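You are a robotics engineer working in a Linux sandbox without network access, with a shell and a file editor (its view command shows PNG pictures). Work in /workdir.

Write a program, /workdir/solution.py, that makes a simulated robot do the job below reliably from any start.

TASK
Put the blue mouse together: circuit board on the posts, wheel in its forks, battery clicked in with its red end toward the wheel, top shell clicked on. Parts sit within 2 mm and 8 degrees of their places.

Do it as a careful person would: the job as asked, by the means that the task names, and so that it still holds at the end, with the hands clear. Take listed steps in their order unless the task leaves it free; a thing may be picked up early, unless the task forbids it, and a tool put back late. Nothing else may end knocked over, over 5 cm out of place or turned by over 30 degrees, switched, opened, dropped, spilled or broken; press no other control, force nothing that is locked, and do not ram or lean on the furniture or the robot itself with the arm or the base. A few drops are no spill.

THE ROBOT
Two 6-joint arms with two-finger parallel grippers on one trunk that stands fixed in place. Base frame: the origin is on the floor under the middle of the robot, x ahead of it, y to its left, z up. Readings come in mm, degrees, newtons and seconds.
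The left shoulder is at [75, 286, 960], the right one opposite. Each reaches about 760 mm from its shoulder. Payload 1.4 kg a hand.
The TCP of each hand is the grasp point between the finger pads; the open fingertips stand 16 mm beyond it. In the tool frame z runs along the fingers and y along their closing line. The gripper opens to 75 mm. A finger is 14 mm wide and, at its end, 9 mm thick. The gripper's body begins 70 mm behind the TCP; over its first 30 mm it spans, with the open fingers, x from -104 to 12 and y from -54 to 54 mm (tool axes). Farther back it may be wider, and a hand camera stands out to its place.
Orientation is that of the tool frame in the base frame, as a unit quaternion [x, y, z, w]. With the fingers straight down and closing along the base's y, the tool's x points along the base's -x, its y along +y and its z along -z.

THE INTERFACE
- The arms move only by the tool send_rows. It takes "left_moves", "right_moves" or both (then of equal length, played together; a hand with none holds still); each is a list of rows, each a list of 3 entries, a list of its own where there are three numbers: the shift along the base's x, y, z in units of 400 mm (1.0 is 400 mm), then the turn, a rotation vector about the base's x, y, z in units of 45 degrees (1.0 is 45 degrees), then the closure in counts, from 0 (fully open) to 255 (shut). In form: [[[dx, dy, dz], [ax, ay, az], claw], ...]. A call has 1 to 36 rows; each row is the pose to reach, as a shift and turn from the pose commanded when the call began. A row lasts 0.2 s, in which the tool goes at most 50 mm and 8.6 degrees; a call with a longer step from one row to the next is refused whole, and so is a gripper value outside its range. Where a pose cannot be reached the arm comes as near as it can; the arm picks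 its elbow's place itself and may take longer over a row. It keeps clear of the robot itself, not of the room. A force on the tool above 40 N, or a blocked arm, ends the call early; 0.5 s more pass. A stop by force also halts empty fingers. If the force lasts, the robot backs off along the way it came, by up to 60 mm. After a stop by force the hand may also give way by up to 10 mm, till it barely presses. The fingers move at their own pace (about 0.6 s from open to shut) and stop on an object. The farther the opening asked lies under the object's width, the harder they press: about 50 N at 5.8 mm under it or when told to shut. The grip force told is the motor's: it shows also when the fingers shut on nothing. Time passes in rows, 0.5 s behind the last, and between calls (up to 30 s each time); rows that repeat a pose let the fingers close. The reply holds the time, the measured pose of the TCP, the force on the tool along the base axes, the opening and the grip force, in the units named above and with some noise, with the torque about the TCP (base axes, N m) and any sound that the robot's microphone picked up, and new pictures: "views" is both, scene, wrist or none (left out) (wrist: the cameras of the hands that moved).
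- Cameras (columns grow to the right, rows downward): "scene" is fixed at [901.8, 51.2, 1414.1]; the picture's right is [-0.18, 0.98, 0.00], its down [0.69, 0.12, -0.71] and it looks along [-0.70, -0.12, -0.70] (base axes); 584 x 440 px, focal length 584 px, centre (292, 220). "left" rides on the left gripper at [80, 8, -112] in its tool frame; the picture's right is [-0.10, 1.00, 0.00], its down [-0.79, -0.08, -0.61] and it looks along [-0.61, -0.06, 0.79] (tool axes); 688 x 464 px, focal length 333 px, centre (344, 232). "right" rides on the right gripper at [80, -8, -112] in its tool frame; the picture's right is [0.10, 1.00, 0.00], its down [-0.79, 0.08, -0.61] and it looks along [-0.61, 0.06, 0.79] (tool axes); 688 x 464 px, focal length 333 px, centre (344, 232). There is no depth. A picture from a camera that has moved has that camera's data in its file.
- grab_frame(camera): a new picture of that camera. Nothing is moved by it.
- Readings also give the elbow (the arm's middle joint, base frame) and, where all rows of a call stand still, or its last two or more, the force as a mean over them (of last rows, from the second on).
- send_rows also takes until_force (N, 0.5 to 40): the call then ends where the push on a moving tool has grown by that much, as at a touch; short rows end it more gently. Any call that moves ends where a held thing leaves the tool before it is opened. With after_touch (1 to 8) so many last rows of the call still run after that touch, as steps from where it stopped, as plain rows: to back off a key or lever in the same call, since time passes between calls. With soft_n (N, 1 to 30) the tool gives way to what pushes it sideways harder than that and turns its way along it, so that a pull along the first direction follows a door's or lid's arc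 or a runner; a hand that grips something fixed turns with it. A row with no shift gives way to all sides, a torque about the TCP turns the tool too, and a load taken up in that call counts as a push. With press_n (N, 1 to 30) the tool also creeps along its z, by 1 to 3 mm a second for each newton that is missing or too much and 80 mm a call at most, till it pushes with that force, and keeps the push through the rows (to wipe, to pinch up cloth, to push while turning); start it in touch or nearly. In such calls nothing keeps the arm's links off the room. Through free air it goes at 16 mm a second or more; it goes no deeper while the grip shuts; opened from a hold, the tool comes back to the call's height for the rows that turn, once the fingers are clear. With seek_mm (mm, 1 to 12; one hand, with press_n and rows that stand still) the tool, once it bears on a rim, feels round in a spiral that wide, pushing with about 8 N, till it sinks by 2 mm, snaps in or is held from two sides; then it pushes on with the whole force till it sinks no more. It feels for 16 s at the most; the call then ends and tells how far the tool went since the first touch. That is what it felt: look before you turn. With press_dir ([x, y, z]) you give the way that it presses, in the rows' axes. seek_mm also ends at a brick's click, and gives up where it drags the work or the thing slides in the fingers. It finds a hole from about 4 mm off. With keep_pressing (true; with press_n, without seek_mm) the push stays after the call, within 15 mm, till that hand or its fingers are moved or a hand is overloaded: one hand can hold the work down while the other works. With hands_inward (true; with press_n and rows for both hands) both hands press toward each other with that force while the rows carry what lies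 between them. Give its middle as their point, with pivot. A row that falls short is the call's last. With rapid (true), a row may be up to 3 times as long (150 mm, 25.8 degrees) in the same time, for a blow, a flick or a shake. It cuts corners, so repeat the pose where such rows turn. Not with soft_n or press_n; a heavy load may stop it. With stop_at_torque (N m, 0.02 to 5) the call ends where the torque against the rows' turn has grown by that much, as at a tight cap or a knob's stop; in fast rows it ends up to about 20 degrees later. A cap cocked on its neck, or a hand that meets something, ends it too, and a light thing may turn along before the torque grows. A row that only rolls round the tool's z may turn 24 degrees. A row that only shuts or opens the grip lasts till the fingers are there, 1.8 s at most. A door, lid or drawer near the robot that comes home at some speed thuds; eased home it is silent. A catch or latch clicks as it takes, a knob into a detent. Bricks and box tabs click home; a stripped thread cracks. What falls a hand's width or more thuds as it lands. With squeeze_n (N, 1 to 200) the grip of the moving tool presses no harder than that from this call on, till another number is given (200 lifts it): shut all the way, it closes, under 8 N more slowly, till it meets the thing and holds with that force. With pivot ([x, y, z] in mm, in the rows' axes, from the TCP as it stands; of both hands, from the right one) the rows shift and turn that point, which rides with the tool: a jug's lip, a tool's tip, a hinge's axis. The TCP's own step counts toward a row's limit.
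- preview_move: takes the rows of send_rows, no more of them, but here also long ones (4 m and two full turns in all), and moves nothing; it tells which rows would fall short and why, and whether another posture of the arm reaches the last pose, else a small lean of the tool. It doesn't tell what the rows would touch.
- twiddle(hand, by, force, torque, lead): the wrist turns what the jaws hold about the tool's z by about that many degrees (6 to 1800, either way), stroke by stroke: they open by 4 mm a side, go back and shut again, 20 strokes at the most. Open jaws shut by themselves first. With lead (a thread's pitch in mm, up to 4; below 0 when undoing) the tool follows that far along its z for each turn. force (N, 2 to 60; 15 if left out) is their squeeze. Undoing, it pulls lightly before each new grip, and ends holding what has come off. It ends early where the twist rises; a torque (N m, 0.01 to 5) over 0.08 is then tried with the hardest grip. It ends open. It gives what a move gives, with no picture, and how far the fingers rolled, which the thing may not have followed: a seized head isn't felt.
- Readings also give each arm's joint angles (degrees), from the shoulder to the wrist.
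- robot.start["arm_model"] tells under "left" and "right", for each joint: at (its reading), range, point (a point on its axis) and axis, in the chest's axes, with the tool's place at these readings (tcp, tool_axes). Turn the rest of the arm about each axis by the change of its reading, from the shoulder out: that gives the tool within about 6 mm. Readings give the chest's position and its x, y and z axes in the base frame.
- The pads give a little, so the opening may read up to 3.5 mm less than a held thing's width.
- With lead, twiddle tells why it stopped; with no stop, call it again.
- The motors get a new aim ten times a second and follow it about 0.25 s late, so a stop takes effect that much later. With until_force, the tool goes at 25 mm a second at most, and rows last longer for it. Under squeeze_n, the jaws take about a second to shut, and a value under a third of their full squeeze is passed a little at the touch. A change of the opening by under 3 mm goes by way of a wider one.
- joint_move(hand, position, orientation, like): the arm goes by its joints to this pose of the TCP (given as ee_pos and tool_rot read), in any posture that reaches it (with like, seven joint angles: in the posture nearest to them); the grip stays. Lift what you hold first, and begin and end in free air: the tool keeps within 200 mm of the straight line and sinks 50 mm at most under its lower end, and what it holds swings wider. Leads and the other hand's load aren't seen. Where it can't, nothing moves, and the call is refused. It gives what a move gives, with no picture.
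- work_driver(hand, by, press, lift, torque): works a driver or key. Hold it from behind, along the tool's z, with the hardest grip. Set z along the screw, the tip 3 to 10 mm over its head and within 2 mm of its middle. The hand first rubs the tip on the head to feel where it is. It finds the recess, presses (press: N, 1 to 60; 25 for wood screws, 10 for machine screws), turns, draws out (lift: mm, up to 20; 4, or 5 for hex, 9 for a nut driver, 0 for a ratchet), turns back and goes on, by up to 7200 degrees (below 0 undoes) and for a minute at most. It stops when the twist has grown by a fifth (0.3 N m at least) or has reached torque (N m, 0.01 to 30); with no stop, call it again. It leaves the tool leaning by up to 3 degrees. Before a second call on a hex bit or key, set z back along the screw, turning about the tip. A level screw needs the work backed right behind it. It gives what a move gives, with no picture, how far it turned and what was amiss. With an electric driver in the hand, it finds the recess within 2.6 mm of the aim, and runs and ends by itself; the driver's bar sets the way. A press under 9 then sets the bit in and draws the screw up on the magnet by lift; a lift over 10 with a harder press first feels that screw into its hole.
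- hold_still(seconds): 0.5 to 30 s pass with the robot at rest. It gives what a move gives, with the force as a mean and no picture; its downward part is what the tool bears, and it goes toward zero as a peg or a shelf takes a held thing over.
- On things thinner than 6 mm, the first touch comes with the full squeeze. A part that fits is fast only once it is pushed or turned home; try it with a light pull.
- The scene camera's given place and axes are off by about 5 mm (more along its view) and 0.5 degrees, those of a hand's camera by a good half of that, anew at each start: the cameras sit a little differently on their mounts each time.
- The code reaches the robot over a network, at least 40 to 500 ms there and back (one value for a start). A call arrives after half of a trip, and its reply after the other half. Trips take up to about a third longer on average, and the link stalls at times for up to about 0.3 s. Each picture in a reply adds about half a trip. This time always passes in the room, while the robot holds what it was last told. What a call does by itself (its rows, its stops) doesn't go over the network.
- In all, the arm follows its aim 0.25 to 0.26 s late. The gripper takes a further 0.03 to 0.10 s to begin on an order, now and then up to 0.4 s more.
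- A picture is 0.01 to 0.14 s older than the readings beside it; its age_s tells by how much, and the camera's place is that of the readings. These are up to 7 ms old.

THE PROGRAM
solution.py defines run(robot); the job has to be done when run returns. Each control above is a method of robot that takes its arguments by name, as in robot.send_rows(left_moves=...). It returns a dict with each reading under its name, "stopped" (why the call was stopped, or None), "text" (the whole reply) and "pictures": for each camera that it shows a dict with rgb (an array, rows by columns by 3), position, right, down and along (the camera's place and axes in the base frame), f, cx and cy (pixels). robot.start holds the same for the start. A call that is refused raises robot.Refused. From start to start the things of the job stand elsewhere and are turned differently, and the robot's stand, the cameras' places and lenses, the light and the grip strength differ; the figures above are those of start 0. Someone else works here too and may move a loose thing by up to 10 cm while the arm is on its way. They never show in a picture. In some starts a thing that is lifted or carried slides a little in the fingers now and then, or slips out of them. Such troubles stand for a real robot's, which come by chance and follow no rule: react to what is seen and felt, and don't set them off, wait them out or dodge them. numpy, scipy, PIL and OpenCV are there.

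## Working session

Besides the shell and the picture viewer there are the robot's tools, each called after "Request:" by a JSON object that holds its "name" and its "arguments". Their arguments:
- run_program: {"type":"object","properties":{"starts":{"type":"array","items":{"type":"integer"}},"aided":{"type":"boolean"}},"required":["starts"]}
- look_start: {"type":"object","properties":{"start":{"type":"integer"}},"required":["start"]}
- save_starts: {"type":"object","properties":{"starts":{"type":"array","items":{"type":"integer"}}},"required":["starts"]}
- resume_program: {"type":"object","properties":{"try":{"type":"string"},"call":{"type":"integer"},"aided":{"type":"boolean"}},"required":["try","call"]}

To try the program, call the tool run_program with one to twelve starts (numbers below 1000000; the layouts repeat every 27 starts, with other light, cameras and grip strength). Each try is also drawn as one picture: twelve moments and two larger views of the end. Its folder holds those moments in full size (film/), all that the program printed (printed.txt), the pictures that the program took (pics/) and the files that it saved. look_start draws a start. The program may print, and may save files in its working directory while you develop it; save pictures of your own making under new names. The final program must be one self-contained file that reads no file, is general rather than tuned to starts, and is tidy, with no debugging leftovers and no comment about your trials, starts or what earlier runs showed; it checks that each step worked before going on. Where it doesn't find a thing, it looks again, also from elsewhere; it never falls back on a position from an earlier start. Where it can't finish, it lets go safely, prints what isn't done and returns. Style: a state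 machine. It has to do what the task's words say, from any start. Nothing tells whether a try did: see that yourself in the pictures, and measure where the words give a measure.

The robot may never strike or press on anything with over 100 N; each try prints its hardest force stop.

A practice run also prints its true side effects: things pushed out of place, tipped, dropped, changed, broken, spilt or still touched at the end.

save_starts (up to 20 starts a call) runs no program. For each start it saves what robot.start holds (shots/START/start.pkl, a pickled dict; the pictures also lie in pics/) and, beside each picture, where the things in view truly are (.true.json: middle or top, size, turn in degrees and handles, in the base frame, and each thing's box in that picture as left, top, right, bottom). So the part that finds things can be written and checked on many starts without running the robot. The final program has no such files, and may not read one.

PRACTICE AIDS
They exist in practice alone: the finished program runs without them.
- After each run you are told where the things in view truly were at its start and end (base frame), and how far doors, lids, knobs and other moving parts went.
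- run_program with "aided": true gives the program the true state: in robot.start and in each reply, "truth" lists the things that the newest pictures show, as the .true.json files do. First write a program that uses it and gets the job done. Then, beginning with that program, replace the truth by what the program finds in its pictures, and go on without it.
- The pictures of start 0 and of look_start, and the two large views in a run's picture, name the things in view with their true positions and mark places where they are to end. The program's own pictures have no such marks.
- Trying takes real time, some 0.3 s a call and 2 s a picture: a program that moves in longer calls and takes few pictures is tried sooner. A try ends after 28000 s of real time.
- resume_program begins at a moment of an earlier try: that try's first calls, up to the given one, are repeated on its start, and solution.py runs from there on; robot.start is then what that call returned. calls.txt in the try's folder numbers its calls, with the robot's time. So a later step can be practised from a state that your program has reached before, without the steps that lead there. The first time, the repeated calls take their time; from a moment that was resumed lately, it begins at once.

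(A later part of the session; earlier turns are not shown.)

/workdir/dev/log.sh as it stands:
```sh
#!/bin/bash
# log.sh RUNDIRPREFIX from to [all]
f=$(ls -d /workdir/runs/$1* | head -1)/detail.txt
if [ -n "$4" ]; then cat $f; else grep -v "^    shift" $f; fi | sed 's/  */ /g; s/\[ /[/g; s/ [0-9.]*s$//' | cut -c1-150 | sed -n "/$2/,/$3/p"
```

Request:
{"name": "run_program", "arguments": {"starts": [300,301,302,303,304,305,306,307,308,309,310,311]}}

```text
start 300: the program ran to its end; ended at 426 s after 272 calls; force stops 0; side effects: none; picture: runs/041_start300/film.png
truly, at the start (base frame, mm): mouse circuit board middle [303.0, 67.0, 778.0], turned 133.0 degrees; orange scroll wheel middle [421.0, 124.0, 777.0], turned -45.0 degrees; mouse battery middle [496.0, -1.0, 771.0], turned -45.0 degrees; blue top shell middle [541.0, -46.0, 778.0], turned -45.0 degrees; yellow screwdriver middle [342.0, 340.0, 766.0], turned 129.0 degrees; smartphone middle [422.0, 360.0, 764.0], turned -55.0 degrees; 8 mm case screw middle [517.0, 215.0, 772.0], turned 153.0 degrees; 6 mm case screw middle [516.0, 252.0, 767.0], turned -83.0 degrees; 8 mm case screw middle [526.0, 211.0, 773.0], turned -108.0 degrees; 8 mm case screw middle [513.0, 189.0, 767.0], turned 60.0 degrees; 6 mm case screw middle [520.0, 239.0, 767.0], turned 91.0 degrees; 6 mm case screw middle [523.0, 227.0, 767.0], turned 164.0 degrees; screw tub middle [535.0, 226.0, 787.0], turned -45.0 degrees; 8 mm case screw middle [526.0, 222.0, 770.0], turned 55.0 degrees; 6 mm case screw middle [526.0, 239.0, 768.0], turned -177.0 degrees; 8 mm case screw middle [537.0, 221.0, 773.0], turned 155.0 degrees
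truly, at the end (base frame, mm): mouse circuit board middle [463.0, 67.0, 779.0], turned -45.0 degrees; orange scroll wheel middle [467.0, 71.0, 785.0], turned -45.0 degrees; mouse battery middle [428.0, 32.0, 775.0], turned -45.0 degrees; blue top shell middle [444.0, 48.0, 786.0], turned -45.0 degrees; green screwdriver middle [333.0, 492.0, 771.0], turned 43.0 degrees; yellow screwdriver middle [342.0, 340.0, 766.0], turned 129.0 degrees; smartphone middle [422.0, 360.0, 764.0], turned -55.0 degrees; eraser middle [424.0, 450.0, 764.0], turned -43.0 degrees; wired mouse middle [497.0, 452.0, 779.0], turned -57.0 degrees; memory stick middle [574.0, 380.0, 823.0], turned -130.0 degrees; 6 mm case screw middle [516.0, 252.0, 767.0], turned -83.0 degrees; 6 mm case screw middle [523.0, 279.0, 767.0], turned 36.0 degrees; 8 mm case screw middle [517.0, 215.0, 772.0], turned 153.0 degrees; memory stick middle [586.0, 382.0, 820.0], turned 51.0 degrees; 6 mm case screw middle [540.0, 261.0, 767.0], turned 36.0 degrees; memory stick middle [589.0, 396.0, 817.0], turned -124.0 degrees
truly, parts that move: bench drawer slides from 0 (shut) to 300 (open) mm: 0 at the start, 0 to 0 on the way, 0 at the end
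Setback with the circuit board: it has stopped 6 mm above its seat.
Setback with the circuit board: it has stopped 7 mm above its seat.
Setback with the circuit board: it has stopped 7 mm above its seat.
Setback with the top shell: there was no room for a finger beside it.
The mouse is put together.
END calls 272 t=426 cpu=35

start 301: the program ran to its end; ended at 313 s after 195 calls; force stops 0; side effects: none; picture: runs/041_start301/film.png
truly, at the start (base frame, mm): mouse circuit board middle [256.0, 174.0, 775.0], turned 24.0 degrees; orange scroll wheel middle [421.0, 195.0, 777.0], turned -45.0 degrees; mouse battery middle [496.0, 70.0, 771.0], turned -45.0 degrees; blue top shell middle [534.0, 11.0, 778.0], turned 123.0 degrees; mouse bottom shell middle [445.0, 120.0, 772.0], turned -45.0 degrees; shallow service tray middle [449.0, 117.0, 770.0], turned -45.0 degrees; yellow screwdriver middle [342.0, 410.0, 766.0], turned 129.0 degrees; 8 mm case screw middle [513.0, 259.0, 767.0], turned 60.0 degrees; 8 mm case screw middle [517.0, 264.0, 767.0], turned -108.0 degrees; 8 mm case screw middle [517.0, 286.0, 772.0], turned 153.0 degrees; 8 mm case screw middle [526.0, 282.0, 773.0], turned -108.0 degrees; 6 mm case screw middle [501.0, 318.0, 767.0], turned 51.0 degrees; 6 mm case screw middle [522.0, 298.0, 767.0], turned 164.0 degrees; screw tub middle [534.0, 297.0, 787.0], turned -45.0 degrees; 8 mm case screw middle [526.0, 293.0, 770.0], turned 55.0 degrees; 6 mm case screw middle [516.0, 323.0, 767.0], turned -83.0 degrees
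truly, at the end (base frame, mm): orange scroll wheel middle [471.0, 145.0, 785.0], turned -45.0 degrees; blue top shell middle [447.0, 121.0, 786.0], turned -46.0 degrees; yellow screwdriver middle [342.0, 410.0, 766.0], turned 129.0 degrees; green screwdriver middle [333.0, 563.0, 771.0], turned 43.0 degrees; smartphone middle [422.0, 431.0, 764.0], turned -55.0 degrees; eraser middle [424.0, 521.0, 764.0], turned -43.0 degrees; 6 mm case screw middle [501.0, 318.0, 767.0], turned 51.0 degrees; 6 mm case screw middle [516.0, 323.0, 767.0], turned -83.0 degrees; 8 mm case screw middle [517.0, 286.0, 772.0], turned 153.0 degrees; 6 mm case screw middle [523.0, 350.0, 767.0], turned 36.0 degrees; 8 mm case screw middle [526.0, 282.0, 773.0], turned -108.0 degrees; screw tub middle [534.0, 297.0, 787.0], turned -45.0 degrees; 8 mm case screw middle [517.0, 264.0, 767.0], turned -108.0 degrees; 8 mm case screw middle [513.0, 259.0, 767.0], turned 60.0 degrees; wired mouse middle [497.0, 523.0, 779.0], turned -57.0 degrees; 6 mm case screw middle [540.0, 331.0, 767.0], turned 36.0 degrees
truly, parts that move: bench drawer slides from 0 (shut) to 300 (open) mm: 0 at the start, 0 to 0 on the way, 0 at the end
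Setback with the circuit board: it has stopped 6 mm above its seat.
The mouse is put together.
END calls 195 t=313 cpu=25

start 302: the program ran to its end; ended at 304 s after 166 calls; force stops 0; side effects: none; picture: runs/041_start302/film.png
truly, at the start (base frame, mm): mouse circuit board middle [235.0, 189.0, 769.0], turned 88.0 degrees; orange scroll wheel middle [315.0, 89.0, 777.0], turned -45.0 degrees; mouse battery middle [390.0, -36.0, 771.0], turned -45.0 degrees; blue top shell middle [435.0, -81.0, 778.0], turned -45.0 degrees; 8 mm case screw middle [382.0, 193.0, 769.0], turned -135.0 degrees; 6 mm case screw middle [397.0, 187.0, 767.0], turned -123.0 degrees; 8 mm case screw middle [411.0, 180.0, 772.0], turned 153.0 degrees; 6 mm case screw middle [382.0, 212.0, 767.0], turned 114.0 degrees; 6 mm case screw middle [391.0, 202.0, 767.0], turned 163.0 degrees; 8 mm case screw middle [420.0, 175.0, 773.0], turned -108.0 degrees; 6 mm case screw middle [400.0, 181.0, 767.0], turned 129.0 degrees; 8 mm case screw middle [409.0, 169.0, 768.0], turned 166.0 degrees; 6 mm case screw middle [406.0, 175.0, 768.0], turned -98.0 degrees; 6 mm case screw middle [398.0, 198.0, 768.0], turned 48.0 degrees; screw tub middle [428.0, 191.0, 787.0], turned -45.0 degrees; 6 mm case screw middle [409.0, 185.0, 767.0], turned -33.0 degrees
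truly, at the end (base frame, mm): orange scroll wheel middle [362.0, 38.0, 785.0], turned -45.0 degrees; blue top shell middle [338.0, 15.0, 786.0], turned -45.0 degrees; smartphone middle [316.0, 325.0, 764.0], turned -55.0 degrees; yellow screwdriver middle [236.0, 304.0, 766.0], turned 129.0 degrees; green screwdriver middle [227.0, 457.0, 771.0], turned 43.0 degrees; 6 mm case screw middle [395.0, 212.0, 767.0], turned 51.0 degrees; 8 mm case screw middle [382.0, 193.0, 769.0], turned -135.0 degrees; 6 mm case screw middle [403.0, 199.0, 767.0], turned 2.0 degrees; screw tub middle [428.0, 191.0, 787.0], turned -45.0 degrees; 8 mm case screw middle [431.0, 200.0, 769.0], turned -70.0 degrees; 8 mm case screw middle [420.0, 175.0, 773.0], turned -108.0 degrees; 8 mm case screw middle [431.0, 186.0, 773.0], turned 155.0 degrees; 8 mm case screw middle [436.0, 191.0, 770.0], turned 142.0 degrees; 8 mm case screw middle [449.0, 196.0, 770.0], turned -50.0 degrees; mouse bottom shell middle [338.0, 15.0, 772.0], turned -45.0 degrees; shallow service tray middle [343.0, 11.0, 770.0], turned -45.0 degrees
truly, parts that move: bench drawer slides from 0 (shut) to 300 (open) mm: 0 at the start, 0 to 0 on the way, 0 at the end
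The mouse is put together.
END calls 166 t=303 cpu=24

start 303: the program ran to its end; ended at 273 s after 177 calls; force stops 0; side effects: none; picture: runs/041_start303/film.png
truly, at the start (base frame, mm): mouse circuit board middle [294.0, -12.0, 775.0], turned 117.0 degrees; orange scroll wheel middle [421.0, 53.0, 777.0], turned -45.0 degrees; mouse battery middle [496.0, -72.0, 771.0], turned -45.0 degrees; blue top shell middle [541.0, -116.0, 778.0], turned -45.0 degrees; mouse bottom shell middle [445.0, -21.0, 772.0], turned -45.0 degrees; shallow service tray middle [449.0, -25.0, 770.0], turned -45.0 degrees; yellow screwdriver middle [342.0, 269.0, 766.0], turned 129.0 degrees; 8 mm case screw middle [488.0, 157.0, 769.0], turned -135.0 degrees; 6 mm case screw middle [500.0, 136.0, 767.0], turned -145.0 degrees; 6 mm case screw middle [488.0, 177.0, 767.0], turned 114.0 degrees; 6 mm case screw middle [497.0, 167.0, 767.0], turned 163.0 degrees; 6 mm case screw middle [503.0, 152.0, 767.0], turned -123.0 degrees; 8 mm case screw middle [513.0, 118.0, 767.0], turned 60.0 degrees; 6 mm case screw middle [506.0, 145.0, 767.0], turned 129.0 degrees; 8 mm case screw middle [517.0, 123.0, 767.0], turned -108.0 degrees; 8 mm case screw middle [515.0, 134.0, 768.0], turned 166.0 degrees
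truly, at the end (base frame, mm): mouse circuit board middle [466.0, 0.0, 779.0], turned -45.0 degrees; orange scroll wheel middle [471.0, 4.0, 785.0], turned -45.0 degrees; mouse battery middle [431.0, -35.0, 775.0], turned -45.0 degrees; blue top shell middle [447.0, -19.0, 786.0], turned -44.0 degrees; green screwdriver middle [333.0, 422.0, 771.0], turned 43.0 degrees; yellow screwdriver middle [342.0, 269.0, 766.0], turned 129.0 degrees; smartphone middle [422.0, 289.0, 764.0], turned -55.0 degrees; wired mouse middle [497.0, 381.0, 779.0], turned -57.0 degrees; memory stick middle [574.0, 309.0, 823.0], turned -130.0 degrees; 6 mm case screw middle [488.0, 177.0, 767.0], turned 114.0 degrees; memory stick middle [589.0, 325.0, 817.0], turned -124.0 degrees; memory stick middle [586.0, 311.0, 820.0], turned 51.0 degrees; memory stick middle [595.0, 334.0, 814.0], turned -124.0 degrees; 6 mm case screw middle [501.0, 177.0, 767.0], turned 51.0 degrees; 6 mm case screw middle [523.0, 209.0, 767.0], turned 36.0 degrees; 8 mm case screw middle [488.0, 157.0, 769.0], turned -135.0 degrees
truly, parts that move: bench drawer slides from 0 (shut) to 300 (open) mm: 0 at the start, 0 to 0 on the way, 0 at the end
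The mouse is put together.
END calls 177 t=273 cpu=30

start 304: the program ran to its end; ended at 310 s after 202 calls; force stops 0; side effects: none; picture: runs/041_start304/film.png
truly, at the start (base frame, mm): mouse circuit board middle [449.0, 336.0, 779.0], turned 55.0 degrees; orange scroll wheel middle [310.0, 285.0, 777.0], turned 0.0 degrees; mouse battery middle [452.0, 250.0, 771.0], turned 0.0 degrees; blue top shell middle [515.0, 250.0, 778.0], turned 0.0 degrees; 8 mm case screw middle [323.0, 421.0, 773.0], turned -63.0 degrees; screw tub middle [318.0, 438.0, 787.0], turned 0.0 degrees; 8 mm case screw middle [314.0, 417.0, 772.0], turned -162.0 degrees; 6 mm case screw middle [308.0, 399.0, 767.0], turned -100.0 degrees; 8 mm case screw middle [329.0, 396.0, 767.0], turned 105.0 degrees; 8 mm case screw middle [323.0, 426.0, 772.0], turned -88.0 degrees; 8 mm case screw middle [320.0, 409.0, 768.0], turned -149.0 degrees; 8 mm case screw middle [329.0, 403.0, 767.0], turned -63.0 degrees; 8 mm case screw middle [324.0, 415.0, 768.0], turned -30.0 degrees; 6 mm case screw middle [305.0, 411.0, 767.0], turned 174.0 degrees; 6 mm case screw middle [298.0, 413.0, 767.0], turned -78.0 degrees; 8 mm case screw middle [284.0, 406.0, 769.0], turned -90.0 degrees
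truly, at the end (base frame, mm): orange scroll wheel middle [382.0, 281.0, 785.0], turned 1.0 degrees; blue top shell middle [381.0, 248.0, 786.0], turned 0.0 degrees; screw tub middle [318.0, 438.0, 787.0], turned 0.0 degrees; yellow screwdriver middle [102.0, 382.0, 766.0], turned 174.0 degrees; memory stick middle [278.0, 576.0, 827.0], turned 96.0 degrees; memory stick middle [237.0, 574.0, 823.0], turned -85.0 degrees; smartphone middle [144.0, 453.0, 764.0], turned -10.0 degrees; memory stick middle [310.0, 581.0, 823.0], turned -85.0 degrees; memory stick middle [245.0, 584.0, 820.0], turned 96.0 degrees; mouse bottom shell middle [381.0, 248.0, 772.0], turned 0.0 degrees; shallow service tray middle [385.0, 250.0, 770.0], turned 0.0 degrees; memory stick middle [236.0, 596.0, 817.0], turned -79.0 degrees; memory stick middle [312.0, 594.0, 819.0], turned 91.0 degrees; memory stick middle [235.0, 607.0, 814.0], turned -79.0 degrees; memory stick middle [275.0, 608.0, 807.0], turned 102.0 degrees; memory stick middle [310.0, 611.0, 815.0], turned -79.0 degrees
truly, parts that move: bench drawer slides from 0 (shut) to 300 (open) mm: 0 at the start, 0 to 0 on the way, 0 at the end
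Setback with the circuit board: it has stopped 4 mm above its seat.
The mouse is put together.
END calls 202 t=310 cpu=44

start 305: the program ran to its end; ended at 263 s after 171 calls; force stops 0; side effects: none; picture: runs/041_start305/film.png
truly, at the start (base frame, mm): mouse circuit board middle [362.0, -86.0, 769.0], turned -36.0 degrees; orange scroll wheel middle [386.0, 89.0, 777.0], turned -45.0 degrees; mouse battery middle [461.0, -36.0, 771.0], turned -45.0 degrees; blue top shell middle [506.0, -81.0, 778.0], turned -45.0 degrees; mouse bottom shell middle [410.0, 14.0, 772.0], turned -45.0 degrees; shallow service tray middle [414.0, 11.0, 770.0], turned -45.0 degrees; 8 mm case screw middle [478.0, 153.0, 767.0], turned 60.0 degrees; 8 mm case screw middle [482.0, 179.0, 772.0], turned 153.0 degrees; yellow screwdriver middle [307.0, 304.0, 766.0], turned 129.0 degrees; 6 mm case screw middle [469.0, 197.0, 768.0], turned 48.0 degrees; 8 mm case screw middle [491.0, 175.0, 773.0], turned -108.0 degrees; screw tub middle [499.0, 191.0, 787.0], turned -45.0 degrees; 6 mm case screw middle [487.0, 192.0, 767.0], turned 164.0 degrees; 8 mm case screw middle [491.0, 187.0, 770.0], turned 55.0 degrees; 6 mm case screw middle [485.0, 203.0, 767.0], turned 91.0 degrees; 8 mm case screw middle [502.0, 185.0, 773.0], turned 155.0 degrees
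truly, at the end (base frame, mm): mouse circuit board middle [430.0, 34.0, 779.0], turned -45.0 degrees; orange scroll wheel middle [435.0, 38.0, 785.0], turned -44.0 degrees; mouse battery middle [394.0, -1.0, 775.0], turned -45.0 degrees; blue top shell middle [410.0, 14.0, 786.0], turned -44.0 degrees; green screwdriver middle [298.0, 457.0, 771.0], turned 43.0 degrees; yellow screwdriver middle [307.0, 304.0, 766.0], turned 129.0 degrees; smartphone middle [387.0, 325.0, 764.0], turned -55.0 degrees; eraser middle [389.0, 414.0, 764.0], turned -43.0 degrees; wired mouse middle [462.0, 416.0, 779.0], turned -57.0 degrees; memory stick middle [538.0, 344.0, 823.0], turned -130.0 degrees; memory stick middle [551.0, 346.0, 820.0], turned 51.0 degrees; memory stick middle [553.0, 361.0, 817.0], turned -124.0 degrees; memory stick middle [560.0, 369.0, 814.0], turned -124.0 degrees; memory stick middle [569.0, 317.0, 827.0], turned 51.0 degrees; memory stick middle [568.0, 377.0, 812.0], turned -124.0 degrees; memory stick middle [571.0, 383.0, 811.0], turned -124.0 degrees
truly, parts that move: bench drawer slides from 0 (shut) to 300 (open) mm: 0 at the start, 0 to 0 on the way, 0 at the end
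The mouse is put together.
END calls 171 t=263 cpu=33

start 306: the program ran to its end; ended at 248 s after 166 calls; force stops 0; side effects: none; picture: runs/041_start306/film.png
truly, at the start (base frame, mm): mouse circuit board middle [378.0, -103.0, 769.0], turned 168.0 degrees; orange scroll wheel middle [386.0, 89.0, 777.0], turned -45.0 degrees; mouse battery middle [461.0, -36.0, 771.0], turned -45.0 degrees; blue top shell middle [506.0, -81.0, 778.0], turned -45.0 degrees; mouse bottom shell middle [410.0, 14.0, 772.0], turned -45.0 degrees; shallow service tray middle [414.0, 11.0, 770.0], turned -45.0 degrees; yellow screwdriver middle [307.0, 304.0, 766.0], turned 129.0 degrees; screw tub middle [499.0, 191.0, 787.0], turned -45.0 degrees; bench drawer middle [393.0, 89.0, 661.0], slid to 0.0 (shut 0.0, open 300.0); 6 mm case screw middle [508.0, 206.0, 772.0], turned 114.0 degrees; 6 mm case screw middle [488.0, 244.0, 767.0], turned 36.0 degrees; smartphone middle [387.0, 325.0, 764.0], turned -55.0 degrees; 6 mm case screw middle [505.0, 225.0, 767.0], turned 36.0 degrees; 6 mm case screw middle [514.0, 224.0, 767.0], turned -151.0 degrees; 8 mm case screw middle [523.0, 216.0, 769.0], turned 107.0 degrees; 8 mm case screw middle [534.0, 200.0, 767.0], turned -87.0 degrees
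truly, at the end (base frame, mm): mouse circuit board middle [429.0, 32.0, 779.0], turned -44.0 degrees; orange scroll wheel middle [433.0, 37.0, 785.0], turned -44.0 degrees; mouse battery middle [394.0, -3.0, 774.0], turned -45.0 degrees; blue top shell middle [410.0, 13.0, 786.0], turned -44.0 degrees; green screwdriver middle [298.0, 457.0, 771.0], turned 43.0 degrees; yellow screwdriver middle [307.0, 304.0, 766.0], turned 129.0 degrees; smartphone middle [387.0, 325.0, 764.0], turned -55.0 degrees; eraser middle [389.0, 414.0, 764.0], turned -43.0 degrees; keyboard receiver middle [216.0, 548.0, 789.0], turned 138.0 degrees; monitor plug middle [278.0, 535.0, 767.0], turned 34.0 degrees; keypad phone middle [412.0, 478.0, 766.0], turned -58.0 degrees; wired mouse middle [462.0, 416.0, 779.0], turned -57.0 degrees; memory stick middle [538.0, 344.0, 823.0], turned -130.0 degrees; memory stick middle [551.0, 346.0, 820.0], turned 51.0 degrees; memory stick middle [553.0, 361.0, 817.0], turned -124.0 degrees; memory stick middle [432.0, 552.0, 762.0], turned -101.0 degrees
truly, parts that move: bench drawer slides from 0 (shut) to 300 (open) mm: 0 at the start, 0 to 0 on the way, 0 at the end
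The mouse is put together.
END calls 166 t=248 cpu=27

start 307: the program ran to its end; ended at 308 s after 186 calls; force stops 0; side effects: none; picture: runs/041_start307/film.png
truly, at the start (base frame, mm): mouse circuit board middle [360.0, 66.0, 775.0], turned -50.0 degrees; orange scroll wheel middle [421.0, 195.0, 777.0], turned -45.0 degrees; mouse battery middle [496.0, 70.0, 771.0], turned -45.0 degrees; blue top shell middle [541.0, 25.0, 778.0], turned -45.0 degrees; yellow screwdriver middle [342.0, 410.0, 766.0], turned 129.0 degrees; 8 mm case screw middle [488.0, 299.0, 769.0], turned -135.0 degrees; 6 mm case screw middle [488.0, 318.0, 767.0], turned 114.0 degrees; 6 mm case screw middle [497.0, 308.0, 767.0], turned 163.0 degrees; 6 mm case screw middle [503.0, 293.0, 767.0], turned -123.0 degrees; 6 mm case screw middle [500.0, 277.0, 767.0], turned -145.0 degrees; 6 mm case screw middle [501.0, 318.0, 767.0], turned 51.0 degrees; 6 mm case screw middle [504.0, 304.0, 768.0], turned 48.0 degrees; smartphone middle [422.0, 431.0, 764.0], turned -55.0 degrees; 6 mm case screw middle [506.0, 287.0, 767.0], turned 129.0 degrees; 6 mm case screw middle [509.0, 306.0, 767.0], turned 2.0 degrees; 8 mm case screw middle [517.0, 286.0, 772.0], turned 153.0 degrees
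truly, at the end (base frame, mm): mouse circuit board middle [465.0, 142.0, 779.0], turned -45.0 degrees; orange scroll wheel middle [469.0, 146.0, 785.0], turned -45.0 degrees; blue top shell middle [445.0, 122.0, 786.0], turned -45.0 degrees; yellow screwdriver middle [342.0, 410.0, 766.0], turned 129.0 degrees; smartphone middle [422.0, 431.0, 764.0], turned -55.0 degrees; 6 mm case screw middle [488.0, 318.0, 767.0], turned 114.0 degrees; 8 mm case screw middle [488.0, 299.0, 769.0], turned -135.0 degrees; 6 mm case screw middle [497.0, 308.0, 767.0], turned 163.0 degrees; 6 mm case screw middle [501.0, 318.0, 767.0], turned 51.0 degrees; 6 mm case screw middle [503.0, 293.0, 767.0], turned -123.0 degrees; 6 mm case screw middle [504.0, 304.0, 768.0], turned 48.0 degrees; 6 mm case screw middle [509.0, 306.0, 767.0], turned 2.0 degrees; 6 mm case screw middle [500.0, 277.0, 767.0], turned -145.0 degrees; 6 mm case screw middle [506.0, 287.0, 767.0], turned 129.0 degrees; 8 mm case screw middle [517.0, 286.0, 772.0], turned 153.0 degrees; 8 mm case screw middle [515.0, 275.0, 768.0], turned 166.0 degrees
truly, parts that move: bench drawer slides from 0 (shut) to 300 (open) mm: 0 at the start, 0 to 0 on the way, 0 at the end
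Setback with the top shell: there was no room for a finger beside it.
The mouse is put together.
END calls 186 t=308 cpu=30

start 308: the program ran to its end; ended at 246 s after 166 calls; force stops 0; side effects: none; picture: runs/041_start308/film.png
truly, at the start (base frame, mm): mouse circuit board middle [256.0, 269.0, 777.0], turned 27.0 degrees; orange scroll wheel middle [310.0, 285.0, 777.0], turned 0.0 degrees; mouse battery middle [452.0, 250.0, 771.0], turned 0.0 degrees; blue top shell middle [515.0, 250.0, 778.0], turned 0.0 degrees; 6 mm case screw middle [308.0, 399.0, 767.0], turned -100.0 degrees; 8 mm case screw middle [323.0, 421.0, 773.0], turned -63.0 degrees; 8 mm case screw middle [314.0, 417.0, 772.0], turned -162.0 degrees; 8 mm case screw middle [284.0, 406.0, 769.0], turned -90.0 degrees; 8 mm case screw middle [329.0, 396.0, 767.0], turned 105.0 degrees; 8 mm case screw middle [329.0, 403.0, 767.0], turned -63.0 degrees; 8 mm case screw middle [320.0, 409.0, 768.0], turned -149.0 degrees; screw tub middle [318.0, 438.0, 787.0], turned 0.0 degrees; 6 mm case screw middle [298.0, 413.0, 767.0], turned -78.0 degrees; 6 mm case screw middle [305.0, 411.0, 767.0], turned 174.0 degrees; 6 mm case screw middle [314.0, 411.0, 768.0], turned -53.0 degrees; 8 mm case screw middle [324.0, 415.0, 768.0], turned -30.0 degrees
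truly, at the end (base frame, mm): orange scroll wheel middle [379.0, 280.0, 785.0], turned 0.0 degrees; blue top shell middle [379.0, 247.0, 786.0], turned 0.0 degrees; screw tub middle [318.0, 438.0, 787.0], turned 0.0 degrees; yellow screwdriver middle [102.0, 382.0, 766.0], turned 174.0 degrees; memory stick middle [278.0, 576.0, 827.0], turned 96.0 degrees; memory stick middle [237.0, 574.0, 823.0], turned -85.0 degrees; mouse bottom shell middle [379.0, 247.0, 772.0], turned -1.0 degrees; smartphone middle [144.0, 453.0, 764.0], turned -10.0 degrees; shallow service tray middle [384.0, 250.0, 770.0], turned 0.0 degrees; memory stick middle [310.0, 581.0, 823.0], turned -85.0 degrees; memory stick middle [245.0, 584.0, 820.0], turned 96.0 degrees; memory stick middle [312.0, 594.0, 819.0], turned 91.0 degrees; memory stick middle [236.0, 596.0, 817.0], turned -79.0 degrees; memory stick middle [235.0, 607.0, 814.0], turned -79.0 degrees; memory stick middle [310.0, 611.0, 815.0], turned -79.0 degrees; memory stick middle [275.0, 608.0, 807.0], turned 102.0 degrees
truly, parts that move: bench drawer slides from 0 (shut) to 300 (open) mm: 0 at the start, 0 to 0 on the way, 0 at the end
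The mouse is put together.
END calls 166 t=246 cpu=26

start 309: the program ran to its end; ended at 344 s after 198 calls; force stops 0; side effects: none; picture: runs/041_start309/film.png
truly, at the start (base frame, mm): mouse circuit board middle [420.0, -148.0, 769.0], turned -89.0 degrees; orange scroll wheel middle [421.0, 53.0, 777.0], turned -45.0 degrees; mouse battery middle [496.0, -72.0, 771.0], turned -45.0 degrees; blue top shell middle [541.0, -117.0, 778.0], turned -45.0 degrees; yellow screwdriver middle [342.0, 269.0, 766.0], turned 129.0 degrees; mouse bottom shell middle [445.0, -21.0, 772.0], turned -45.0 degrees; shallow service tray middle [449.0, -25.0, 770.0], turned -45.0 degrees; smartphone middle [422.0, 289.0, 764.0], turned -55.0 degrees; 6 mm case screw middle [516.0, 182.0, 767.0], turned -83.0 degrees; screw tub middle [535.0, 156.0, 787.0], turned -45.0 degrees; 8 mm case screw middle [537.0, 150.0, 773.0], turned 155.0 degrees; bench drawer middle [428.0, 53.0, 661.0], slid to 0.0 (shut 0.0, open 300.0); 6 mm case screw middle [523.0, 209.0, 767.0], turned 36.0 degrees; green screwdriver middle [333.0, 421.0, 771.0], turned 43.0 degrees; eraser middle [424.0, 379.0, 764.0], turned -43.0 degrees; memory stick middle [574.0, 309.0, 823.0], turned -130.0 degrees
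truly, at the end (base frame, mm): mouse circuit board middle [462.0, -4.0, 779.0], turned -46.0 degrees; orange scroll wheel middle [466.0, 0.0, 785.0], turned -46.0 degrees; mouse battery middle [426.0, -39.0, 775.0], turned -45.0 degrees; blue top shell middle [442.0, -24.0, 786.0], turned -45.0 degrees; green screwdriver middle [333.0, 421.0, 771.0], turned 43.0 degrees; monitor plug middle [313.0, 500.0, 767.0], turned 34.0 degrees; yellow screwdriver middle [342.0, 269.0, 766.0], turned 129.0 degrees; eraser middle [424.0, 379.0, 764.0], turned -43.0 degrees; smartphone middle [422.0, 289.0, 764.0], turned -55.0 degrees; keypad phone middle [447.0, 443.0, 766.0], turned -58.0 degrees; wired mouse middle [497.0, 381.0, 779.0], turned -57.0 degrees; processor cooler middle [189.0, 625.0, 802.0], turned -42.0 degrees; memory stick middle [467.0, 516.0, 762.0], turned -101.0 degrees; fitted mainboard middle [209.0, 658.0, 788.0], turned -42.0 degrees; memory stick middle [574.0, 309.0, 823.0], turned -130.0 degrees; mains connector middle [405.0, 600.0, 769.0], turned 45.0 degrees
truly, parts that move: bench drawer slides from 0 (shut) to 300 (open) mm: 0 at the start, 0 to 0 on the way, 0 at the end
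Setback with the top shell: there was no room for a finger beside it.
The mouse is put together.
END calls 198 t=344 cpu=30

start 310: the program ran to its end; ended at 329 s after 210 calls; force stops 0; side effects: none; picture: runs/041_start310/film.png
truly, at the start (base frame, mm): mouse circuit board middle [312.0, -16.0, 777.0], turned 38.0 degrees; orange scroll wheel middle [421.0, 53.0, 777.0], turned -45.0 degrees; mouse battery middle [496.0, -72.0, 771.0], turned -45.0 degrees; blue top shell middle [541.0, -116.0, 778.0], turned -45.0 degrees; mouse bottom shell middle [445.0, -21.0, 772.0], turned -45.0 degrees; shallow service tray middle [449.0, -25.0, 770.0], turned -45.0 degrees; yellow screwdriver middle [342.0, 269.0, 766.0], turned 129.0 degrees; smartphone middle [422.0, 289.0, 764.0], turned -55.0 degrees; green screwdriver middle [333.0, 422.0, 771.0], turned 43.0 degrees; screw tub middle [535.0, 156.0, 787.0], turned -45.0 degrees; 6 mm case screw middle [523.0, 209.0, 767.0], turned 36.0 degrees; 6 mm case screw middle [544.0, 171.0, 772.0], turned 114.0 degrees; bench drawer middle [428.0, 53.0, 661.0], slid to 0.0 (shut 0.0, open 300.0); eraser middle [424.0, 379.0, 764.0], turned -43.0 degrees; memory stick middle [574.0, 309.0, 823.0], turned -130.0 degrees; memory stick middle [604.0, 282.0, 827.0], turned 52.0 degrees
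truly, at the end (base frame, mm): mouse circuit board middle [467.0, -2.0, 779.0], turned -46.0 degrees; orange scroll wheel middle [472.0, 2.0, 785.0], turned -47.0 degrees; mouse battery middle [430.0, -37.0, 774.0], turned -45.0 degrees; blue top shell middle [446.0, -22.0, 786.0], turned -46.0 degrees; green screwdriver middle [333.0, 422.0, 771.0], turned 43.0 degrees; yellow screwdriver middle [342.0, 269.0, 766.0], turned 129.0 degrees; eraser middle [424.0, 379.0, 764.0], turned -43.0 degrees; smartphone middle [422.0, 289.0, 764.0], turned -55.0 degrees; keypad phone middle [447.0, 443.0, 766.0], turned -58.0 degrees; wired mouse middle [497.0, 381.0, 779.0], turned -57.0 degrees; memory stick middle [467.0, 516.0, 762.0], turned -101.0 degrees; memory stick middle [574.0, 309.0, 823.0], turned -130.0 degrees; memory stick middle [589.0, 325.0, 817.0], turned -124.0 degrees; memory stick middle [586.0, 311.0, 820.0], turned 51.0 degrees; memory stick middle [595.0, 334.0, 814.0], turned -124.0 degrees; memory stick middle [603.0, 342.0, 812.0], turned -124.0 degrees
truly, parts that move: bench drawer slides from 0 (shut) to 300 (open) mm: 0 at the start, 0 to 0 on the way, 0 at the end
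Setback with the circuit board: it has stopped 5 mm above its seat.
The mouse is put together.
END calls 210 t=329 cpu=47

start 311: the program ran to its end; ended at 321 s after 185 calls; force stops 0; side effects: none; picture: runs/041_start311/film.png
truly, at the start (base frame, mm): mouse circuit board middle [345.0, 80.0, 776.0], turned 98.0 degrees; orange scroll wheel middle [456.0, 18.0, 777.0], turned -45.0 degrees; mouse battery middle [531.0, -107.0, 771.0], turned -45.0 degrees; blue top shell middle [576.0, -152.0, 778.0], turned -45.0 degrees; yellow screwdriver middle [377.0, 234.0, 766.0], turned 129.0 degrees; mouse bottom shell middle [481.0, -57.0, 772.0], turned -45.0 degrees; shallow service tray middle [484.0, -60.0, 770.0], turned -45.0 degrees; smartphone middle [457.0, 254.0, 764.0], turned -55.0 degrees; green screwdriver middle [368.0, 386.0, 771.0], turned 43.0 degrees; screw tub middle [570.0, 120.0, 787.0], turned -45.0 degrees; bench drawer middle [463.0, 18.0, 661.0], slid to 0.0 (shut 0.0, open 300.0); 8 mm case screw middle [593.0, 131.0, 772.0], turned 159.0 degrees; eraser middle [460.0, 344.0, 764.0], turned -43.0 degrees; 8 mm case screw middle [605.0, 129.0, 767.0], turned -87.0 degrees; memory stick middle [609.0, 274.0, 823.0], turned -130.0 degrees; wired mouse middle [532.0, 346.0, 779.0], turned -57.0 degrees
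truly, at the end (base frame, mm): mouse circuit board middle [501.0, -36.0, 779.0], turned -45.0 degrees; orange scroll wheel middle [506.0, -32.0, 785.0], turned -45.0 degrees; mouse battery middle [466.0, -71.0, 775.0], turned -46.0 degrees; blue top shell middle [482.0, -55.0, 786.0], turned -45.0 degrees; green screwdriver middle [368.0, 386.0, 771.0], turned 43.0 degrees; keyboard receiver middle [286.0, 477.0, 789.0], turned 138.0 degrees; monitor plug middle [349.0, 465.0, 767.0], turned 34.0 degrees; processor cooler middle [224.0, 589.0, 802.0], turned -42.0 degrees; yellow screwdriver middle [377.0, 234.0, 766.0], turned 129.0 degrees; eraser middle [460.0, 344.0, 764.0], turned -43.0 degrees; smartphone middle [457.0, 254.0, 764.0], turned -55.0 degrees; keypad phone middle [482.0, 407.0, 766.0], turned -58.0 degrees; fitted mainboard middle [244.0, 623.0, 788.0], turned -42.0 degrees; wired mouse middle [532.0, 346.0, 779.0], turned -57.0 degrees; memory stick middle [609.0, 274.0, 823.0], turned -130.0 degrees; memory stick middle [624.0, 290.0, 817.0], turned -124.0 degrees
truly, parts that move: bench drawer slides from 0 (shut) to 300 (open) mm: 0 at the start, 0 to 0 on the way, 0 at the end
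The mouse is put together.
END calls 185 t=320 cpu=27
```

```bash
cd /workdir; grep -l truly runs/041_start300/*.txt; dev/log.sh 041_start300 '== plan circuit' '== release' | grep -v "look #\|travel\|exert #[0-9]* [79]" | cut -c1-125 | head -70
```

```text
== plan circuit board #7 t=16 cpu=7
== reach circuit board #7 t=16 cpu=7 ('left', (0, 6, 10.8), 0, False, 1, 15, 0, '')
 grip #8 27.2 -> 27.5 0.1 F [-0.2 0.3 0.1]
 bottom shell ok *0.74 s1.9 d3.5 n515 [438.3 46.5 761.8]
 circuit board ok *0.93 s1.4 d1.4 n411 [-112.7 -111.4 0. 1.4 -48.1 170.5]
 circuit board ok *0.92 s2.0 d1.8 n426 [-112.8 -111.3 -0.1 1.4 -48. 170.6]
 circuit board ok *0.94 s0.8 d0.6 n423 [-112.8 -111.3 -0.1 1.3 -47.9 170.7]
== pick circuit board #17 t=33 cpu=8
 grip #18 0.0 -> 14.1 52.1 F [-1.1 1.2 0.6]
 circuit board ok *0.85 s1.0 d0.8 n361 [-113.2 -111. 29.8 0.4 -46.7 171. ]
== carry circuit board #20 t=37 cpu=8
 circuit board ok *0.87 s0.7 d0.5 n378 [-0.8 0.5 46.7 0.2 -0.2 0.3]
 bottom shell ok *0.64 s1.0 d1.5 n421 [438.6 47.4 762.5]
== align circuit board #23 t=45 cpu=8
 circuit board ok *0.74 s0.5 d0.2 n368 [-0. 0.6 23.1 -0.1 0.1 0.2]
 bottom shell ok *0.64 s2.0 d1.3 n501 [438.3 47.5 762.9]
 circuit board ok *0.65 s0.2 d0.2 n365 [0.8 0.7 12.6 -0.1 0.2 0.2]
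 bottom shell ok *0.60 s2.5 d1.2 n515 [438.2 47.6 762.9]
== insert circuit board #33 t=58 cpu=9
 exert #39 5 went [-1. -0.8 -1.3] lead [-12. 2.5 -17.7] F [0.5 0.4 5. ] op 14.1 gap 3.7
 exert #42 0 went [1.6 1.7 4.3] lead [-1.5 -1.6 -4.3] F [-1.2 1.5 -0. ] op 14.1 gap 6.4
 exert #43 0 went [0.7 -0.3 0.8] lead [-0.7 0.3 -0.8] F [0.1 -0.2 -0.1] op 14.1 gap 7.2
Setback with the circuit board: it has stopped 6 mm above its seat.
== recover circuit board #43 t=74 cpu=9
== carry circuit board #44 t=76 cpu=9
 circuit board ok *0.79 s0.9 d0.2 n361 [0.1 0.6 41.2 -0.3 0. 0. ]
 bottom shell ok *0.63 s0.6 d0.3 n443 [438.2 47.6 762.8]
== align circuit board #46 t=78 cpu=10
 circuit board ok *0.74 s0.4 d0.0 n362 [1.4 0.7 23.3 -0.4 -0.6 -0.1]
 bottom shell ok *0.64 s0.8 d0.4 n527 [438.1 47.8 762.7]
 circuit board ok *0.67 s0.2 d0.0 n362 [0.5 0.8 11.2 -0.6 -0.5 -0.2]
 bottom shell ok *0.60 s0.9 d0.5 n553 [437.9 48. 762.9]
== insert circuit board #58 t=94 cpu=10
 exert #63 5 went [-0.6 -0.5 -1.2] lead [-12.6 2.3 -17.8] F [-0.1 -0.5 5.8] op 14.1 gap 5.1
 exert #66 0 went [1.6 1.5 2.9] lead [-1.4 -1.5 -2.9] F [-0.3 0.2 0.8] op 14.1 gap 6.5
 exert #67 0 went [0.3 0.3 0.3] lead [-0.3 -0.3 -0.3] F [0.8 -1. 0.3] op 14.1 gap 6.8
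Setback with the circuit board: it has stopped 7 mm above its seat.
== recover circuit board #67 t=108 cpu=10
== carry circuit board #68 t=110 cpu=10
 circuit board ok *0.80 s0.7 d0.2 n363 [1. -0.9 44.1 -0.6 -0.2 -0.2]
 bottom shell ok *0.62 s2.4 d1.9 n438 [437.8 48.3 762.9]
== align circuit board #70 t=112 cpu=11
 circuit board ok *0.75 s0.3 d0.0 n360 [1.1 -0.8 23.3 -0.5 -0.4 -0.2]
 bottom shell ok *0.62 s0.5 d0.3 n538 [437.7 48.4 762.9]
 circuit board ok *0.68 s0.2 d0.1 n358 [1.2 -0.7 10.4 -0.6 -0.3 -0.1]
 bottom shell ok *0.60 s0.8 d0.5 n554 [437.5 48.6 763.1]
== insert circuit board #81 t=127 cpu=12
 exert #86 5 went [-1.1 -0.8 -1. ] lead [-12. 2.5 -18. ] F [1.3 -1.1 4.4] op 14.1 gap 5.6
 exert #89 0 went [2.4 0.7 2.7] lead [-2.2 -0.6 -2.7] F [-0.3 0. 1.5] op 14.1 gap 6.8
 exert #90 0 went [0.8 -0. 0.2] lead [-0.8 0. -0.2] F [-1.4 1. -0.1] op 14.1 gap 7.0
Setback with the circuit board: it has stopped 7 mm above its seat.
== recover circuit board #90 t=141 cpu=12
== carry circuit board #91 t=143 cpu=12
 circuit board ok *0.81 s0.7 d0.2 n362 [-0.3 0.3 42.4 -0.6 -0.2 -0.3]
 bottom shell ok *0.61 s1.2 d1.0 n443 [437.5 48.6 763.1]
== align circuit board #93 t=145 cpu=12
 circuit board ok *0.76 s0.4 d0.1 n357 [0.2 -0.2 23.5 -0.8 -0.7 -0.3]
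 bottom shell ok *0.62 s0.6 d0.5 n536 [437.4 48.7 763.3]
 circuit board ok *0.66 s0.2 d0.1 n359 [0.5 1. 11.7 -0.8 -0.7 -0.4]
 bottom shell ok *0.59 s0.5 d0.2 n521 | 0.59 s0.2 d0.2 n528 | 0.59 s0.1 d0.3 n509 [437.4 48.8 763.2]
== insert circuit board #100 t=155 cpu=14
 exert #106 5 went [-1.2 -1.4 -1.2] lead [-12.1 3.2 -17.9] F [1.5 -1.7 6. ] op 14.1 gap 4.7
 exert #109 0 went [1.3 2. 2.4] lead [-1.2 -1.9 -2.4] F [0.4 -0.3 0.2] op 14.1 gap 0.9
 exert #110 0 went [0.3 0.6 0. ] lead [-0.3 -0.6 -0. ] F [-1.5 1.2 0. ] op 14.1 gap 0.9
== release circuit board #110 t=170 cpu=14
```

```bash
cd /workdir; rm -rf dev/keep/src_041; cp -r src dev/keep/src_041; cat src/[a-z]_*.py > dev/keep/solution_041.py
```

```text
(no output)
```

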